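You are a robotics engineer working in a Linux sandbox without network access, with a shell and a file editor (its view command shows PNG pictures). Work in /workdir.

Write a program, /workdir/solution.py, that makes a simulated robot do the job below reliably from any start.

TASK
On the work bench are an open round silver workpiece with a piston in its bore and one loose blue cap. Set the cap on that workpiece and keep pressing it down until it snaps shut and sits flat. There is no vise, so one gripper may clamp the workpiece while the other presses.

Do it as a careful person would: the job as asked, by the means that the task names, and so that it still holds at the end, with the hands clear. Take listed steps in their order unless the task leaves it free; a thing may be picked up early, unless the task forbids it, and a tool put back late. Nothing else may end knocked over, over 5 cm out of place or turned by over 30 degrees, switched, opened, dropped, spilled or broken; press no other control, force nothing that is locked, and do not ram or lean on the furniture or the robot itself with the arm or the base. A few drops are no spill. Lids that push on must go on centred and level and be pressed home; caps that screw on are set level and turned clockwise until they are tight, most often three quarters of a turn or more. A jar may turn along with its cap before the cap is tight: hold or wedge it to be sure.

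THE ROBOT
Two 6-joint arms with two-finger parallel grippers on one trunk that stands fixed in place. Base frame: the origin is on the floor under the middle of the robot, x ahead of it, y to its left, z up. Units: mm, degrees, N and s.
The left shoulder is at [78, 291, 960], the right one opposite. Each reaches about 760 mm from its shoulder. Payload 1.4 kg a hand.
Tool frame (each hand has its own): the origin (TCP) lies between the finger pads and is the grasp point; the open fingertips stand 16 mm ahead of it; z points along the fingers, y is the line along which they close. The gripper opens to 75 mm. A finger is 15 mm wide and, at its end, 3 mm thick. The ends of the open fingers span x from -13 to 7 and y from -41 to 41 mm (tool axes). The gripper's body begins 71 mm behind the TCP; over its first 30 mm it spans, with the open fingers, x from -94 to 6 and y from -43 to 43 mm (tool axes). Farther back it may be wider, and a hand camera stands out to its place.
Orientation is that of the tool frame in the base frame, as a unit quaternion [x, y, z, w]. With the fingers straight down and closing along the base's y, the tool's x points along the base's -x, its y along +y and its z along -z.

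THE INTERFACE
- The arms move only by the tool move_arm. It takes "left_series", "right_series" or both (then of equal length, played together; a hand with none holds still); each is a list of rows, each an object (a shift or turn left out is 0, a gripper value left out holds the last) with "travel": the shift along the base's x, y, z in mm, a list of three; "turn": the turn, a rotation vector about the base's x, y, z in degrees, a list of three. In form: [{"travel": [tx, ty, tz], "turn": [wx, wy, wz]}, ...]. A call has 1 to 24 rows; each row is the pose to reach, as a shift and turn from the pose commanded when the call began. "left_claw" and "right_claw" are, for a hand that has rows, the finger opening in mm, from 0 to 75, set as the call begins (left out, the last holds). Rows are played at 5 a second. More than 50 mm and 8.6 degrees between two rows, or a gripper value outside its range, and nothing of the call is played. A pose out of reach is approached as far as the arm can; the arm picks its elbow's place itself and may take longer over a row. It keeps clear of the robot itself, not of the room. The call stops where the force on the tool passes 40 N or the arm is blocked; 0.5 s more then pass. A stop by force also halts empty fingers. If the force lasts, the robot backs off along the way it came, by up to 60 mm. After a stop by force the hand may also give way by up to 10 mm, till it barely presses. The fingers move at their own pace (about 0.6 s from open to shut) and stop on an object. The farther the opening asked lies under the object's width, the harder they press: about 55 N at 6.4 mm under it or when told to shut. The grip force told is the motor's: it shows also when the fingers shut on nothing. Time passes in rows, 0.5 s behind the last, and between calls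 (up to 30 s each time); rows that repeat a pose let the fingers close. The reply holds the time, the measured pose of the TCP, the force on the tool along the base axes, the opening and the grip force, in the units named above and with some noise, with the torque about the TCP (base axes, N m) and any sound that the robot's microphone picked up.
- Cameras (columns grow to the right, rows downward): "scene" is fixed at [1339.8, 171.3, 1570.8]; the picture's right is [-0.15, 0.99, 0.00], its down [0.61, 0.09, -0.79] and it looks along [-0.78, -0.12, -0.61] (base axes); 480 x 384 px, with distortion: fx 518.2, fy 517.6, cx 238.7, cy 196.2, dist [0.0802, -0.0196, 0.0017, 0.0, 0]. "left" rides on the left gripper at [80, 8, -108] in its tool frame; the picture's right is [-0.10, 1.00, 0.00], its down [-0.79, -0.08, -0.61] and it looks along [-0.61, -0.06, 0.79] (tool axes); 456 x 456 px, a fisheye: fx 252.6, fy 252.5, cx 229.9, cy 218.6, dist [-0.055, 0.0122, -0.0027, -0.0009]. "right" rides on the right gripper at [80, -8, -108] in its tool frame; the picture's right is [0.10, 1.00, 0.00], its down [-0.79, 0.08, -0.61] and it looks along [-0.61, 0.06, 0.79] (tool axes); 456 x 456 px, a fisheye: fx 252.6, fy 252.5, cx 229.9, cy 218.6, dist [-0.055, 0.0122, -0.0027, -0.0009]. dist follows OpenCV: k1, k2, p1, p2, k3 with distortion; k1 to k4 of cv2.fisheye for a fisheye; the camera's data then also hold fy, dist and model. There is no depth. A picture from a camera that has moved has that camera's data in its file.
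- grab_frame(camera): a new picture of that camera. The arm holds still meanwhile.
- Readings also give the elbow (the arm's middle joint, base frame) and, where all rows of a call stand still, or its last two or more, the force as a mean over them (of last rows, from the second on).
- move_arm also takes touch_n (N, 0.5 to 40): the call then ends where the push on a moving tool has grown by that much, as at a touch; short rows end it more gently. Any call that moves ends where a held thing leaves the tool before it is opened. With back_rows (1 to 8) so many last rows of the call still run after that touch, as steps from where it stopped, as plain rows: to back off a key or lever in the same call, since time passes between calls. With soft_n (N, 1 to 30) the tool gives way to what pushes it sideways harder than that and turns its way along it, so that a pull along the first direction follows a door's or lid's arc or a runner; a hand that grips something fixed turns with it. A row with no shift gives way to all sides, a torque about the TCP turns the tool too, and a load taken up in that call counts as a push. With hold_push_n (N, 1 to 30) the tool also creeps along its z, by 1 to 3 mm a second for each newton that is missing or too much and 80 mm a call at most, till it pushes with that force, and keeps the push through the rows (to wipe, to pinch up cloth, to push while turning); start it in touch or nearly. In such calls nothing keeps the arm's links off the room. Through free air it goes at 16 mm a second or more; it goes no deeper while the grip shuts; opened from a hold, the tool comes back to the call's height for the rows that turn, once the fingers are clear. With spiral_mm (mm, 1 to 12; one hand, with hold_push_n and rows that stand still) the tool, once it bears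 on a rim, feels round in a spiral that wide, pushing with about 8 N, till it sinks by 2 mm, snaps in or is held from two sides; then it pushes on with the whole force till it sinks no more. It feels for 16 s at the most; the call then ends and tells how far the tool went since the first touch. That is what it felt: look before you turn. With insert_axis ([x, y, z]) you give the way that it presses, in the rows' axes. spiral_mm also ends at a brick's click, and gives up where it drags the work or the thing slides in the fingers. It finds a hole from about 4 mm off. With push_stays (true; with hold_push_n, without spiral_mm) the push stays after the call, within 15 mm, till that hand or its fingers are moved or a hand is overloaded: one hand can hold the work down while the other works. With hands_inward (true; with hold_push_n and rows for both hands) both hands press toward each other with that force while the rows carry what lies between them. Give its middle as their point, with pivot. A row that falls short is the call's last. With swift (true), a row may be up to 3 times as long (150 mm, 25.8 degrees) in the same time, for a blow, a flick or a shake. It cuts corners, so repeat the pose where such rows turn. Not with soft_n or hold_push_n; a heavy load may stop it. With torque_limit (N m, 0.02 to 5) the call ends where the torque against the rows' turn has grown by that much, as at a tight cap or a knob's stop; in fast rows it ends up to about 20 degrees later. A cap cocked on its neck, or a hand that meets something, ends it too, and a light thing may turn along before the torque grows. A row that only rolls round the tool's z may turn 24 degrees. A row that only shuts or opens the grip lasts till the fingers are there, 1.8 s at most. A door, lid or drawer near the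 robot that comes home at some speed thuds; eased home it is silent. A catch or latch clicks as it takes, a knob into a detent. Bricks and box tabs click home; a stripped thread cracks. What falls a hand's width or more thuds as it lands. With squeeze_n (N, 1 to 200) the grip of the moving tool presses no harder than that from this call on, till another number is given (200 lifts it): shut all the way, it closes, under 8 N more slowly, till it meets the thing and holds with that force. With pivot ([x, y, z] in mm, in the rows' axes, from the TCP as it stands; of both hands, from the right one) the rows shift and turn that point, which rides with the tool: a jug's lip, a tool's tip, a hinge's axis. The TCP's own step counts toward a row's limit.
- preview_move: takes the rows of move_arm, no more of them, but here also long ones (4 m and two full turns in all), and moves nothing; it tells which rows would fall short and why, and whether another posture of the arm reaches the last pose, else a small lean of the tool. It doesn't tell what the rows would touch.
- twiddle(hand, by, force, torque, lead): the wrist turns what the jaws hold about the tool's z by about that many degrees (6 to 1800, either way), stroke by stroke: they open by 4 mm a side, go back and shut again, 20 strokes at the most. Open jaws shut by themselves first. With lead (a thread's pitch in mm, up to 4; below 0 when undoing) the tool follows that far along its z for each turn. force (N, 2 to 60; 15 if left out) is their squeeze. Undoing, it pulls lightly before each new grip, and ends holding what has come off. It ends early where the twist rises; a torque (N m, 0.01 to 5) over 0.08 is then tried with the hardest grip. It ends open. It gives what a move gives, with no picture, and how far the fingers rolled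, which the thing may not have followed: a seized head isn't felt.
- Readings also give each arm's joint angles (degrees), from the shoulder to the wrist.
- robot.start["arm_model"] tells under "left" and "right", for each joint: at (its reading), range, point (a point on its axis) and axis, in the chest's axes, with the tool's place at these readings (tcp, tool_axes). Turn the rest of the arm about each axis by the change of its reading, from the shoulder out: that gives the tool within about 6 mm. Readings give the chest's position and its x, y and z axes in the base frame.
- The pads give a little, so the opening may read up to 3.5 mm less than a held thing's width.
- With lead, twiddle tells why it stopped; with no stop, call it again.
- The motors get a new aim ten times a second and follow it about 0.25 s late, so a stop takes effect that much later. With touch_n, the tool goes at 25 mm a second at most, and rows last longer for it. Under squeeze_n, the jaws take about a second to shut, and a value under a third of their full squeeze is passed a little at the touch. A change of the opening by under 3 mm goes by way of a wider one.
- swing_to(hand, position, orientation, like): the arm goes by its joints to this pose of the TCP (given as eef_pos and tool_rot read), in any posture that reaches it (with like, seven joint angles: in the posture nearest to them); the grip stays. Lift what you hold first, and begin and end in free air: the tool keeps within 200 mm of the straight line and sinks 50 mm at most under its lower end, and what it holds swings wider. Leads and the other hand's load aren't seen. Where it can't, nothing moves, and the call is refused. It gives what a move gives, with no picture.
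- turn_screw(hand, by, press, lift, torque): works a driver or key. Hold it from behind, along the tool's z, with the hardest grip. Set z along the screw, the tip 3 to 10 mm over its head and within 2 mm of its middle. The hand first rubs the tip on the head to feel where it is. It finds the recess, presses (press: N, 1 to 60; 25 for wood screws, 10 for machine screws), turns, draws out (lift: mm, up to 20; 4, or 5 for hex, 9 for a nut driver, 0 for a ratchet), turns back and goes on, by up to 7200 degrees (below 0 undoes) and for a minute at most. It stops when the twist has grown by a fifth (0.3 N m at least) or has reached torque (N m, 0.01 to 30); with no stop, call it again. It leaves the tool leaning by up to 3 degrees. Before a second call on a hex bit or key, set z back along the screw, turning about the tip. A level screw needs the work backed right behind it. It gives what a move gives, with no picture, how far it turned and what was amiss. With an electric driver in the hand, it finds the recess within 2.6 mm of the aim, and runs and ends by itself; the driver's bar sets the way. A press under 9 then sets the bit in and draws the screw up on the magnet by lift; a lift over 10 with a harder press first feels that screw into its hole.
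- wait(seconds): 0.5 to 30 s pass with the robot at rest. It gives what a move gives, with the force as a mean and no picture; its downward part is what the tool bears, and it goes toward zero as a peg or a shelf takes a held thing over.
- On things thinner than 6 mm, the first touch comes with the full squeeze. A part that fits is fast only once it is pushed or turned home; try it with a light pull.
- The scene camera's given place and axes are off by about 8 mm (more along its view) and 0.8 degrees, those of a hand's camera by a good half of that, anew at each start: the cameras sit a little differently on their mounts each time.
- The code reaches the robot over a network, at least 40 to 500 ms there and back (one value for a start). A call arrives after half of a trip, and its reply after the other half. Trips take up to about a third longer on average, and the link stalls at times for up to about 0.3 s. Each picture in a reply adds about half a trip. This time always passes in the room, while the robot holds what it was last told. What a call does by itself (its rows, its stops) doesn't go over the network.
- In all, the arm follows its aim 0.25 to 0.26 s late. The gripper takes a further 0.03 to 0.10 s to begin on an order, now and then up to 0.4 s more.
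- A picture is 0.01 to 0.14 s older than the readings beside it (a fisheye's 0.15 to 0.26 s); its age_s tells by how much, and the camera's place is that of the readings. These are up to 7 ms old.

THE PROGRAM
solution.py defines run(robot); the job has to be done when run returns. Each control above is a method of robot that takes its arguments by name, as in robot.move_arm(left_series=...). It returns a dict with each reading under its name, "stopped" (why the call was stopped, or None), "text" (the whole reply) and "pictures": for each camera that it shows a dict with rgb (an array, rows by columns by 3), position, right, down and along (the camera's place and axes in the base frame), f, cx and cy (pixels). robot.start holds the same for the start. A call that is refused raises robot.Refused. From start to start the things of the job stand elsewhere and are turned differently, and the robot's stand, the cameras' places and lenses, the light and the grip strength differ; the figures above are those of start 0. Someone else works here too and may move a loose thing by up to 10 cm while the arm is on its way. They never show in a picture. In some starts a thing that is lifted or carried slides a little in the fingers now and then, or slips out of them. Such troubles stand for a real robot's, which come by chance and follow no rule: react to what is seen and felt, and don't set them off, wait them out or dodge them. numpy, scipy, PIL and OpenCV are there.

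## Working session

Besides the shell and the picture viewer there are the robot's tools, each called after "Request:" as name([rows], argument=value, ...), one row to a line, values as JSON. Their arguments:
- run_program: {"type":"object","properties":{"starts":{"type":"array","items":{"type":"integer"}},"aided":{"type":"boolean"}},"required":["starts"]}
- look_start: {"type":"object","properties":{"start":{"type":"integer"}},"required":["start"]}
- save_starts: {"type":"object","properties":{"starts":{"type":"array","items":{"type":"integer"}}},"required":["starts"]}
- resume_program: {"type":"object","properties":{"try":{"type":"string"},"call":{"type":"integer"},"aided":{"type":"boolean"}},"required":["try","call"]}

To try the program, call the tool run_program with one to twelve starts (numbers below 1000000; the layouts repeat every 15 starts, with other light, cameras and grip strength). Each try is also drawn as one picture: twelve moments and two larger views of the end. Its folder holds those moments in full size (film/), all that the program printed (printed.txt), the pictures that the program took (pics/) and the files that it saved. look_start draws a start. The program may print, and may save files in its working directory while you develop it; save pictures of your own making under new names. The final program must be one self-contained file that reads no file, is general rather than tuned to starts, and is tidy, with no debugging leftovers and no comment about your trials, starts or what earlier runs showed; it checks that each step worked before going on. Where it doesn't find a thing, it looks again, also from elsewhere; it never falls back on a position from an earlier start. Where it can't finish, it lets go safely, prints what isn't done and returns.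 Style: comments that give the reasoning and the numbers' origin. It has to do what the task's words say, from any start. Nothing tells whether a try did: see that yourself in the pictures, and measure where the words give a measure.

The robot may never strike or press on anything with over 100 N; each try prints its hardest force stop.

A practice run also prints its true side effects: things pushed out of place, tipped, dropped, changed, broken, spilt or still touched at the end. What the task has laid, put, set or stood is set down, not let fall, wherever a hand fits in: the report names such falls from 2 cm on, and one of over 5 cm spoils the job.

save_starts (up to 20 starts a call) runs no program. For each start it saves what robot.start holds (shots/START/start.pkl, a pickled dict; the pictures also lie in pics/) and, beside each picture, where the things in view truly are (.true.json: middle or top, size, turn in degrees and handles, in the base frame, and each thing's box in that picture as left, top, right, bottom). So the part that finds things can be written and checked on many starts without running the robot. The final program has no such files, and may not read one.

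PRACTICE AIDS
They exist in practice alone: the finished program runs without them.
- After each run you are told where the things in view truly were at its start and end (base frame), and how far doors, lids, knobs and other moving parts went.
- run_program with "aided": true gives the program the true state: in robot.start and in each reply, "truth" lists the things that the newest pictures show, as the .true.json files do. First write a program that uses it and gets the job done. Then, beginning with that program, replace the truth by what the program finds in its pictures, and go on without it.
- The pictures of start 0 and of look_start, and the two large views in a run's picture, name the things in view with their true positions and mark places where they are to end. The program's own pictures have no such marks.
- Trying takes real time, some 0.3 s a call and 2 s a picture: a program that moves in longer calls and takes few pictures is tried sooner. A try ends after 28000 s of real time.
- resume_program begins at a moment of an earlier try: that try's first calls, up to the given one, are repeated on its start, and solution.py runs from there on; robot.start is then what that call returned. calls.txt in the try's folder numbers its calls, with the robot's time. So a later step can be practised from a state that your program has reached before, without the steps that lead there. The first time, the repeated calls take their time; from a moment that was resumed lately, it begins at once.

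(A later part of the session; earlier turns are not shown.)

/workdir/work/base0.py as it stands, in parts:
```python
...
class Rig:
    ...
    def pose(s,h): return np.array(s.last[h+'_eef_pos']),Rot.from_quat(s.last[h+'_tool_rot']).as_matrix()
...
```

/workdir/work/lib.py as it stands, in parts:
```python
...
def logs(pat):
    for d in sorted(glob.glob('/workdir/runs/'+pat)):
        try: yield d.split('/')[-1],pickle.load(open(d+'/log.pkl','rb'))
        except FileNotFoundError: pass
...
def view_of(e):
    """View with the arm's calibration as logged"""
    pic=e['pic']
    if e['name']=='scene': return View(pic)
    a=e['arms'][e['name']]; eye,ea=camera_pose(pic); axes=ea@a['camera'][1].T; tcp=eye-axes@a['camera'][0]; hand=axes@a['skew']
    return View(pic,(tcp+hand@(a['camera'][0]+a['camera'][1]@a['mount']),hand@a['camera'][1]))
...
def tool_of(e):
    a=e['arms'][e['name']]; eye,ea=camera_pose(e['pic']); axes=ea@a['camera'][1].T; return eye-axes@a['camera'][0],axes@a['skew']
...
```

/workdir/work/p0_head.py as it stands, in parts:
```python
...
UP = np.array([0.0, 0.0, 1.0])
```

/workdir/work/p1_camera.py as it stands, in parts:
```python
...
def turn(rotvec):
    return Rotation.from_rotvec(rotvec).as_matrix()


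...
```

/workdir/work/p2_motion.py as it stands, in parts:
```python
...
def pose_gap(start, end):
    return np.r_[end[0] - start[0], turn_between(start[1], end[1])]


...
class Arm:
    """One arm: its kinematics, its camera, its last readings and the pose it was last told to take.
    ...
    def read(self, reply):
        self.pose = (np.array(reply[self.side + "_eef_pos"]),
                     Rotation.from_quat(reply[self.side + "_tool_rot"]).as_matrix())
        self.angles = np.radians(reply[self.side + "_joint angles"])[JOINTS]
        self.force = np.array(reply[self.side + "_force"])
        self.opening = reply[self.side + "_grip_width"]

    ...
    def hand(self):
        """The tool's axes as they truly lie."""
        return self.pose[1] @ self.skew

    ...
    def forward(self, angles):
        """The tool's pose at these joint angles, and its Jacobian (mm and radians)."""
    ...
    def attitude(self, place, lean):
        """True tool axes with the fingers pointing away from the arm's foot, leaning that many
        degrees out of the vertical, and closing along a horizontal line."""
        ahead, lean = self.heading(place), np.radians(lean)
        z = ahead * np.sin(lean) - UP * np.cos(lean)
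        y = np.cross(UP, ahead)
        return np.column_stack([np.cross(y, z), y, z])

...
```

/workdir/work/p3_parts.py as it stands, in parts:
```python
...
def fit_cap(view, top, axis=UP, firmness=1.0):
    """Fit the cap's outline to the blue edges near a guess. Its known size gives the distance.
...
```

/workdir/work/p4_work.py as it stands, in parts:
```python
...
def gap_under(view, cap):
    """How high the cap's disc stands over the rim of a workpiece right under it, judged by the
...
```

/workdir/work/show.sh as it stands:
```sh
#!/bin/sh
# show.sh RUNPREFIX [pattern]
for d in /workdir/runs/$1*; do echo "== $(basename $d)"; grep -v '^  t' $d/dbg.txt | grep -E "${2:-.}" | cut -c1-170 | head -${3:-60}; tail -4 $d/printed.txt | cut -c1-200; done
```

```bash
cd /workdir/work; sh show.sh 022 'depth|offset|landed|preload|drawn|press|final|!!' 70
```

```text
== 022_start3
depth 10.9 past 3.1
depth 9.3 past 4.5
depth 10.9 past 3.3
depth 11.0 past 6.3
depth 11.1 past 3.2
offset [-4.5 -1.6 15. ] TRUE [ 1.1 -2.  13. ] tilt 1 W [573.  50.]
offset [-1.6  0.5  5.9] TRUE [2.  1.1 4. ] tilt 1 W [573.  50.]
[pic 17] landed [2.4 0.4 0.3] Fz 3.5 TRUE [6.4 0.5 0. ] tilt 7 W [570.  49.] seen gap 4.1 1.91
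[pic 18] preload [ 1.8  0.4 -0.8] Fz 6.6 TRUE [6.4 0.5 0. ] tilt 7 W [570.  49.] seen gap 3.7 2.07
[pic 19] drawn [10.4 -0.1 -1.3] Fz 8.7 TRUE [7.8 0.7 0. ] tilt 7 W [576.  53.] seen gap 4.5 2.34
press 2 False [ 1.1  0.3 -0.8] Fz 11.0 
press 4 False [ 2.2 -0.  -1.6] Fz 14.3 
!! stopped in row 7 (right hand): the arm was blocked; the commanded pose is now the measured one ['stopped in row 7 (right hand): the arm was blocked; the commanded pose
[pic 20] pressed [11.1 -0.2  5.5] Fz 1.3 TRUE [10.8 -0.1  1. ] tilt 7 W [579.  56.] seen gap -2.7 2.70
[pic 21] final [594.3  66.2 822.7] [-0.3 -0.6] 1.00 gap -0.1 1.76 False
== 022_start5
depth 11.8 past 2.7
offset [-4.2  1.5 13.1] TRUE [-4.1  3.1 13. ] tilt 2 W [672.   0.]
offset [-4.9 -0.1  3.8] TRUE [-4.5 -0.1  4. ] tilt 1 W [672.   0.]
[pic 9] landed [ 5.3  0.1 -0.3] Fz 2.0 TRUE [ 0.4  0.9 -1. ] tilt 3 W [673.   0.] seen gap 0.8 1.97
[pic 10] preload [ 3.9  0.  -1.2] Fz 3.6 TRUE [-0.4 -0.9 -2. ] tilt 3 W [673.   1.] seen gap 1.0 1.82
[pic 11] drawn [ 9.4 -0.2 -2.1] Fz 4.7 TRUE [ 0.  0. -1.] tilt 3 W [678.   3.] seen gap 0.6 1.66
press 2 False [ 2.2  0.3 -1.1] Fz 7.6 
press 4 False [ 3.1  0.8 -2.2] Fz 8.9 
!! stopped in row 7 (right hand): the arm was blocked; the commanded pose is now the measured one ['heard: snap', 'stopped in row 7 (right hand): the arm was blocked; the
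[pic 12] pressed [7.9 1.  1.1] Fz 0.7 TRUE [ 0.  0. -3.] tilt 1 W [684.   6.] seen gap 0.1 1.98
[pic 13] final [690.2   5.  818.7] [0.1 0.2] 1.00 gap -0.1 2.86 True
== 022_start8
depth 11.3 past 1.7
offset [-3.6  1.   9.5] TRUE [-6.7  0.7 10. ] tilt 1 W [603.  50.]
offset [-6.1  0.8  8.4] TRUE [-8.1  0.4  9. ] tilt 1 W [603.  50.]
[pic 9] landed [ 0.1  0.3 -0.2] Fz 0.2 TRUE [-6.7  0.7  1. ] tilt 1 W [603.  50.] seen gap 1.8 2.10
[pic 10] preload [ 0.2  0.6 -1.4] Fz 1.6 TRUE [-6.1  1.6  1. ] tilt 1 W [603.  50.] seen gap 1.7 1.90
[pic 11] drawn [ 6.   0.  -3.8] Fz 2.8 TRUE [ 0.5  0.8 -1. ] tilt 1 W [602.  50.] seen gap 1.8 2.52
press 2 False [-0.2  0.1 -1.1] Fz 5.4 
press 4 False [ 0.1 -0.3 -1.8] Fz 8.3 
!!  ['heard: snap']
press 6 True [-0.1  0.4 -3.4] Fz 10.0 
press 8 True [-0.4 -0.2 -4.3] Fz 11.9 
[pic 12] pressed [-0.4 -0.2 -4.3] Fz 11.9 TRUE [ 0.5  0.8 -3. ] tilt 1 W [603.  51.] seen gap 0.2 2.31
[pic 13] final [608.   52.7 820.9] [0.3 0.6] 1.00 gap 0.3 2.20 True
```

```bash
cd /workdir; for d in runs/021_start5 runs/022_start3 runs/022_start8 runs/021_start7; do echo $d; grep -A14 'drawn' $d/dbg.txt | grep '^  t' | cut -c1-130 | head -6; done; grep -n -B1 -A1 blocked runs/022_start3/calls.txt | cut -c1-300
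```

```text
runs/021_start5
  t 104.3 r at [682.    1.9 827.1] err [15.7  8.4 40.2] [ 2.4 -4.9 -0.2] F [-4.  -2.5  5. ] w 38.5 q3 30
  t 106.6 r at [683.8   2.8 826.1] err [27.  13.9 59.7] [ 3.9 -8.2 -0.1] F [-3.6 -1.8  6.2] w 38.5 q3 28
  t 109.0 r at [684.1   3.6 824.1] err [37.5 19.7 77.8] [  5.5 -11.3  -0.1] F [-3.9 -1.6  8.5] w 38.5 q3 27
  t 111.8 r at [688.6   6.  827.8] err [ 53.1  27.4 100.9] [  7.5 -15.4  -0.2] F [3.1 2.  0.6] w 38.5 q3 23
runs/022_start3
  t 224.1 r at [582.1  57.7 824.8] err [14.4 10.3 39.4] [ 3.  -4.4 -0.1] F [-7.1 -4.   8.4] w 38.6 q3 63
  t 226.5 r at [582.5  58.4 823.9] err [23.7 17.1 55.6] [ 4.7 -6.9  0.1] F [-4.6 -3.7 11. ] w 38.6 q3 62
  t 228.9 r at [583.6  58.7 823.1] err [34.1 23.8 71.4] [ 6.2 -9.1  0.2] F [-3.7 -3.1 14.3] w 38.6 q3 61
  t 231.8 r at [591.1  63.6 830.2] err [51.4 35.4 94.3] [  9.1 -13.3   0. ] F [1.1 1.2 1.3] w 38.6 q3 59
  t 234.2 r at [588.1  61.4 827.6] err [2.  1.5 6.7] [ 0.3 -0.6 -0. ] F [1.5 1.6 1.5] w 38.6 q3 59
  t 236.4 r at [584.4  59.8 824.1] err [-1.7 -0.1  3.2] [-0.3  0.4  0.1] F [-5. -3.  2.] w 65.7 q3 59
runs/022_start8
  t 77.4 r at [603.7  49.2 824.6] err [ 9.9  5.3 25.2] [ 2.1 -3.1  0.1] F [-3.5 -2.6  3.2] w 38.6 q3 51
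  t 79.6 r at [603.3  49.5 823.5] err [18.3 11.3 41.4] [ 3.3 -5.3  0. ] F [-7.1 -4.1  5.4] w 38.6 q3 50
  t 81.8 r at [603.8  49.3 822.8] err [28.  17.1 57.1] [ 4.9 -7.8  0. ] F [-2.4 -1.9  8.3] w 38.6 q3 49
  t 84.0 r at [603.2  49.8 821.2] err [37.1 23.8 71.5] [  6.4 -10.    0.1] F [-2.5 -1.5 10. ] w 38.4 q3 48
  t 86.2 r at [603.3  49.1 820.3] err [47.2 29.6 85.3] [  8.1 -12.3  -0. ] F [-1.9 -0.5 11.9] w 38.4 q3 49
  t 90.5 r at [605.2  50.6 824.6] err [2.2 0.5 4.5] [ 0.4 -0.6 -0.1] F [2.4 1.5 0.8] w 38.4 q3 49
runs/021_start7
  t 100.6 r at [619.6  67.7 848.3] err [10.3 11.4 35.3] [ 2.8 -3.9  0.2] F [-3.2 -0.5  5.7] w 38.4 q3 52
  t 102.7 r at [620.1  68.2 846.8] err [19.6 17.7 53.9] [ 4.5 -6.6  0.3] F [-4.  -1.5  7.6] w 38.4 q3 51
  t 104.8 r at [619.7  69.  844.3] err [28.7 24.7 70.7] [ 6.2 -8.9  0.3] F [-5.8 -2.8  9.3] w 38.4 q3 50
  t 106.8 r at [619.6  69.4 842.9] err [38.7 31.8 87.4] [  8.1 -11.5   0.3] F [-5.2 -3.1 11.8] w 38.4 q3 50
  t 110.8 r at [621.9  70.5 850. ] err [ 3.3  5.3 10.3] [ 0.8 -1.4  0.2] F [4.  3.4 1.9] w 38.4 q3 50
  t 112.7 r at [619.7  69.  847.2] err [1.1 3.8 7.5] [ 0.3 -0.6  0.2] F [-2.  -0.8  1.2] w 66.4 q3 50
```

```bash
cd /workdir; grep -l hold_push runs/*/solution.py; grep -c blocked runs/*/calls.txt | grep -v ':0'; grep -l blocked runs/*/dbg.txt runs/*/printed.txt; grep -n "hold_push" work/x*.py | cut -c1-220
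```

```text
runs/016_start3/dbg.txt
runs/021_start0/dbg.txt
runs/021_start5/dbg.txt
runs/022_start3/dbg.txt
runs/022_start5/dbg.txt
runs/021_start0/printed.txt
runs/021_start5/printed.txt
```

```bash
cd /workdir; cat work/x4.py | cut -c1-220; cut -c1-110 runs/021_start7/calls.txt | sed -n '62,80p'; grep -B3 -A1 blocked runs/016_start3/dbg.txt | cut -c1-150
```

```text
def run(robot):
    g=Rig(robot); R,L=g.arms; out=[]
    arm=R; P=np.array([620,-60,880.])
    for extra in (1,12):
      lean=arm.lean_for(P+UP*10,35)+extra; att=arm.attitude(P,lean); h=arm.heading(P); B=np.array([h,np.cross(UP,h),UP])
      g.move({arm:(P+UP*45-h*15,att)}); g.move({arm:(P,att)},row_mm=8,rest=4)
      for mode in ('wait','zero','zero3','tiny','lat','lat_rest','down','down_rest'):
            p0=arm.pose[0]; q0=arm.angles.copy(); path=[]
            for k in range(8):
                if mode=='wait': arm.read(robot.wait(seconds=.7))
                elif mode=='zero': g.move({arm:arm.aim},rest=0)
                elif mode=='zero3': g.move({arm:arm.aim},rest=3)
                elif mode=='tiny': g.move({arm:(arm.aim[0]+B[1]*.05,att)},rest=0)
                elif mode[:3]=='lat': g.move({arm:(arm.aim[0]+B[1]*.7,att)},rest=3*('rest' in mode))
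                else: g.move({arm:(arm.aim[0]-UP*2,att)},rest=3*('rest' in mode))
                path.append(B@(arm.pose[0]-p0))
            path=np.array(path)
            dbg('##',mode,'q3',np.degrees(arm.angles[2]),'dq',np.degrees(arm.angles-q0)); dbg('##   r',path[:,0],'l',path[:,1],'z',path[:,2])
62 94.0 s move_arm
63 95.3 s move_arm
64 96.6 s move_arm
65 97.8 s move_arm
66 99.1 s move_arm
67 99.2 s grab_frame
68 100.6 s move_arm
69 102.7 s move_arm
70 104.8 s move_arm
71 106.8 s move_arm
72 107.0 s grab_frame
73 110.8 s move_arm
74 112.7 s move_arm
75 115.1 s move_arm
76 115.2 s grab_frame
77 118.2 s move_arm
##   pressed 8 off [ 7.8  0.7 19. ] W [573.  50. 797.] capz 816.0 0 read [ 511.6 -281.3  825.2] F [1.7 1.1 9.9] []
  t 61.4 right at [580.8  56.9 823.3] err [45.9 31.7 98.1] [  8.8 -12.8   0.7] F [-3.3 -3.3 14.1] w 39.0 q [70.8 34.1 38. ]  
##   pressed 12 off [ 7.8  0.7 19. ] W [574.  50. 797.] capz 816.0 0 read [ 511.5 -280.9  823.3] F [-3.3 -3.3 14.1] []
  t 65.2 right at [586.4  59.7 803.2] err [ 66.7  44.8 108.3] [ 11.7 -16.9   0.4] F [1.7 0.6 0.7] w 37.4 q [77.  26.1 40.2] stopped in row 6 (right ha
##   pressed 16 off [ 7.8  0.7 20. ] W [575.  51. 797.] capz 817.0 1 read [ 517.7 -281.8  803.2] F [1.7 0.6 0.7] []
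```

```bash
cd /workdir; cat > solution.py <<'E'
import numpy as np
np.set_printoptions(precision=1,suppress=True)
def show(tag,r):
    extra=[l[:250] for l in r['text'].split('\n') if not l.startswith(('left_','right_','chest','t:','left joints','right joints','stops so far'))]
    print(tag,r['t'],r['right_eef_pos'],r['right_force'],r['right_grip_width'],r['stopped'],extra,[(t['name'],t['centre']) for t in r.get('truth',[]) if t['name'] in('cap','capped workpiece')])
def run(robot):
    still=[{"travel":[0,0,0]}]
    show('sq',robot.move_arm(right_series=still*3,right_claw=0,squeeze_n=200))
    for n in (8,14,20,28):
        show(n,robot.move_arm(right_series=still*15,hold_push_n=n,insert_axis=[0,0,-1]))
    show('pic',robot.grab_frame(camera='right'))
    show('still',robot.move_arm(right_series=still*3))
E
```

```text
(no output)
```

Request:
resume_program(try="021_start7", call=67, aided=true)

```text
start 7: the program crashed; ended at 116 s after 6 calls; force stops 0; side effects: capped silver was pushed out of place; capped silver/cap is still touched; picture: runs/023_start7/film.png
truly, at the start (base frame, mm): capped workpiece middle [621.0, 50.0, 797.0], turned -90.0 degrees; fitted piston middle [621.0, 50.0, 800.0], turned -170.0 degrees; cap middle [660.0, -80.0, 791.0], turned -90.0 degrees
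truly, at the end (base frame, mm): capped workpiece middle [687.0, 91.0, 797.0], turned -89.0 degrees; cap middle [692.0, 94.0, 820.0], turned -78.0 degrees; sponge middle [841.0, 20.0, 801.0]; steel parts dish middle [876.0, 150.0, 806.0], turned -90.0 degrees; cross screwdriver middle [951.0, -90.0, 800.0], turned -86.0 degrees; good parts bin middle [1096.0, 170.0, 820.0], turned -90.0 degrees; piston middle [876.0, -314.0, 798.0], turned -90.0 degrees
sq 100.6 [619.8, 67.8, 848.4] [-2.3, -1.0, 5.7] 38.6 None [] [('capped workpiece', [626.0, 53.0, 797.0]), ('cap', [626.0, 54.0, 815.0])]
8 104.3 [626.5, 72.3, 847.2] [-8.9, -5.8, 9.0] 38.6 None [] [('capped workpiece', [634.0, 58.0, 797.0]), ('cap', [634.0, 59.0, 814.0])]
14 107.9 [642.4, 83.4, 847.8] [-4.3, -2.3, 11.5] 38.6 None [] [('capped workpiece', [653.0, 70.0, 797.0]), ('cap', [654.0, 70.0, 816.0])]
20 112.1 [667.0, 97.9, 856.5] [-11.8, -7.6, 2.1] 38.6 stopped in row 15 (right hand): the arm was blocked; the commanded pose is now the measured one ['stopped in row 15 (right hand): the arm was blocked; the commanded pose is now the measured one'] [('capped workpiece', [681.0, 87.0, 798.0]), ('cap', [681.0, 87.0, 816.0])]
28 115.8 [678.0, 105.8, 853.3] [-10.6, -6.9, 20.8] 38.6 None [] [('capped workpiece', [687.0, 91.0, 797.0]), ('cap', [692.0, 94.0, 820.0])]
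Traceback (most recent call last):
  File "solution.py", line 11, in run
    show('pic',robot.grab_frame(camera='right'))
    ~~~~^^^^^^^^^^^^^^^^^^^^^^^^^^^^^^^^^^^^^^^^
  File "solution.py", line 5, in show
    print(tag,r['t'],r['right_eef_pos'],r['right_force'],r['right_grip_width'],r['stopped'],extra,[(t['name'],t['centre']) for t in r.get('truth',[]) if t['name'] in('cap','capped workpiece')])
              ~^^^^^
KeyError: 't'
```

```bash
cd /workdir/work; cat > t19.py <<'E'
exec(open('/workdir/work/lib.py').read())
st=pickle.load(open('/workdir/shots/3/start.pkl','rb')); arm=Arm('right',st)
def ik(pose,q):
    for _ in range(30):
        p,J=arm.forward(q); q=q+np.clip(np.linalg.solve(J,pose_gap(p,pose)),-.2,.2)
    return q
for name,at,lean,err,rot in [('5 ok',[684.1,3.6,824.1],52,[37.5,19.7,77.8],[5.5,-11.3,-.1]),('5 blk',[684.1,3.6,824.1],52,[48,25,97],[7.2,-14.4,-.1]),
  ('3 ok',[583.6,58.7,823.1],40.5,[34.1,23.8,71.4],[6.2,-9.1,.2]),('3 blk',[583.6,58.7,823.1],40.5,[44.3,30.6,88],[7.8,-11.4,.2]),
  ('8 ok',[603.3,49.1,820.3],43,[47.2,29.6,85.3],[8.1,-12.3,0]),('7 ok',[619.6,69.4,842.9],51,[38.7,31.8,87.4],[8.1,-11.5,.3]),('016 ok',[580.8,56.9,823.3],38,[45.9,31.7,98.1],[8.8,-12.8,.7])]:
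    at=np.array(at); pose=(at,arm.attitude(at,lean)); q=ik(pose,arm.angles); aim=(at-err,turn(-np.radians(rot))@pose[1])
    d=np.degrees(ik(aim,q)-q); print(name,np.degrees(q),d,'%.1f'%np.linalg.norm(d))
E
python3 t19.py
```

```text
5 ok [26.  79.6 24.4 24.  90.   0. ] [-0.1  4.3  1.8  6.4 -0.2 -0.2] 8.0
5 blk [26.  79.6 24.4 24.  90.   0. ] [-0.1  7.9 -2.6 10.8 -0.  -0.3] 13.6
3 ok [34.4 66.4 44.5 28.6 90.   0. ] [-0.   4.4  3.2  3.4  0.1  0.2] 6.4
3 blk [34.4 66.4 44.5 28.6 90.   0. ] [-0.   5.4  4.2  4.2  0.1  0.2] 8.0
8 ok [32.7 67.7 43.8 25.5 90.   0. ] [0.1 5.4 2.8 6.6 0.2 0. ] 8.9
7 ok [33.4 66.5 45.7 16.8 90.   0. ] [-0.4  4.6  3.4  6.   0.3 -0.4] 8.3
016 ok [34.4 69.  38.2 34.8 90.   0. ] [ 0.   8.6 -0.   6.9  0.4  0.6] 11.1
```

```bash
cd /workdir; grep -A12 'spot' runs/021_start0/dbg.txt | cut -c1-130; grep -A60 'spot' runs/021_start0/dbg.txt | grep -v '^  t' | cut -c1-130 | head; cd work; cat > t20.py <<'E'
exec(open('/workdir/work/lib.py').read())
for n,L in logs('022_start3'):
  for i in range(14,22):
    e=L[i]; v=view_of(e); tcp,hand=tool_of(e); f=fit_cap(v,tcp+hand@[0,0,6],UP,.3); print(i,np.degrees(f.axis[:2]),'%.2f'%f.quality,gap_under(v,f))
E
python3 t20.py
```

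```text
spot [653.9   7.5 782.8]
  t 165.7 r at [643.1  -3.6 819.6] err [ -6.1  -8.5 -24.2] [-1.1  2.2 -0.3] F [-4.7 -2.7 -2.4] w 38.5 q3 57
  t 167.6 r at [653.2   8.6 849.9] err [-0.8 -2.3  0.1] [-0.  -0.   0.2] F [-4.3 -2.3 -1. ] w 38.5 q3 51
  t 169.1 r at [649.6   5.8 840.4] err [-1.2 -2.1 -5.7] [-0.3  0.7  0.3] F [3.5 1.6 0.1] w 38.5 q3 53
  t 170.8 r at [649.4   6.  838.2] err [-1.1 -1.3 -1.9] [-0.3  0.6  0.2] F [3.8 1.  0.5] w 38.5 q3 54
  t 172.5 r at [650.3   6.2 837.1] err [-0.1 -0.4  3. ] [-0.1  0.1  0.2] F [3.1 1.8 1.2] w 38.5 q3 55
  t 174.2 r at [649.2   5.9 832.6] err [-0.5  0.1  4.5] [-0.   0.   0.2] F [ 1.8 -0.7  1.3] w 38.5 q3 56
  t 175.9 r at [650.9   5.7 832.2] err [ 1.2  0.5 10.1] [ 0.1 -0.5  0.1] F [-0.3  0.3  1.6] w 38.5 q3 56
  t 177.6 r at [649.5   4.8 824.8] err [0.9 0.1 8.7] [ 0.1 -0.4  0.1] F [ 0.4 -0.3  1.9] w 38.5 q3 57
  t 179.2 r at [649.2   4.9 819.4] err [0.8 0.2 9.3] [ 0.1 -0.2  0.1] F [ 0.6 -0.9  1.9] w 38.5 q3 57
  t 180.9 r at [649.5   4.8 812.1] err [1.1 0.1 8. ] [ 0.1 -0.4  0.1] F [0.  0.3 0.8] w 38.5 q3 58
  t 182.6 r at [649.1   5.3 806.7] err [0.9 0.5 8.6] [ 0.1 -0.4  0.1] F [-0.2 -1.6  1.4] w 38.5 q3 58
  t 184.1 r at [648.6   4.8 803.1] err [0.4 0.3 9.4] [ 0.1 -0.5  0.1] F [0.3 1.  1.4] w 38.5 q3 59
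spot [653.9   7.5 782.8]
[pic 16] cap [668.5   0.2 787.8] [12.3 -1.9] 0.92 skew [0. 0. 0.]
work [664.4  99.7 796.7] [0.  0.8] 0.59
lean 48.0 to place 42.5
[pic 17] cap [660.9  12.1 796.1] [1.  2.8] 0.90 skew [-2.   0.3  2.2]
work [662.5 105.2 808.4] [ 0.1 -0.2] 0.70
lean 48.0 to place 41.5
[pic 18] cap [661.1  11.4 797.8] [-0.2  0.4] 0.87 skew [-2.2  0.7  2.5]
lean 48.0 to place 41.0
grip miss [-0.3  0.   1.5]
14 [ 0.5 -0.5] 0.95 (np.float64(-2.5999999999999996), np.float32(1.2964693))
15 [-0.1 -0.3] 0.92 (np.float64(6.900000000000009), np.float32(1.7265003))
16 [-0.8 -0.8] 0.95 (np.float64(-1.1999999999999984), np.float32(2.4367115))
17 [-5.2 -4.6] 0.94 (np.float64(4.100000000000007), np.float32(1.9066709))
18 [-5.1 -4.5] 0.95 (np.float64(3.7000000000000064), np.float32(2.0670164))
19 [-4.7 -4.1] 0.94 (np.float64(4.500000000000007), np.float32(2.3443186))
20 [-5.  -4.3] 0.94 (np.float64(-2.6999999999999997), np.float32(2.6989427))
21 [  1.9 -11.8] 0.13 (np.float64(4.700000000000006), np.float32(1.3601193))
```

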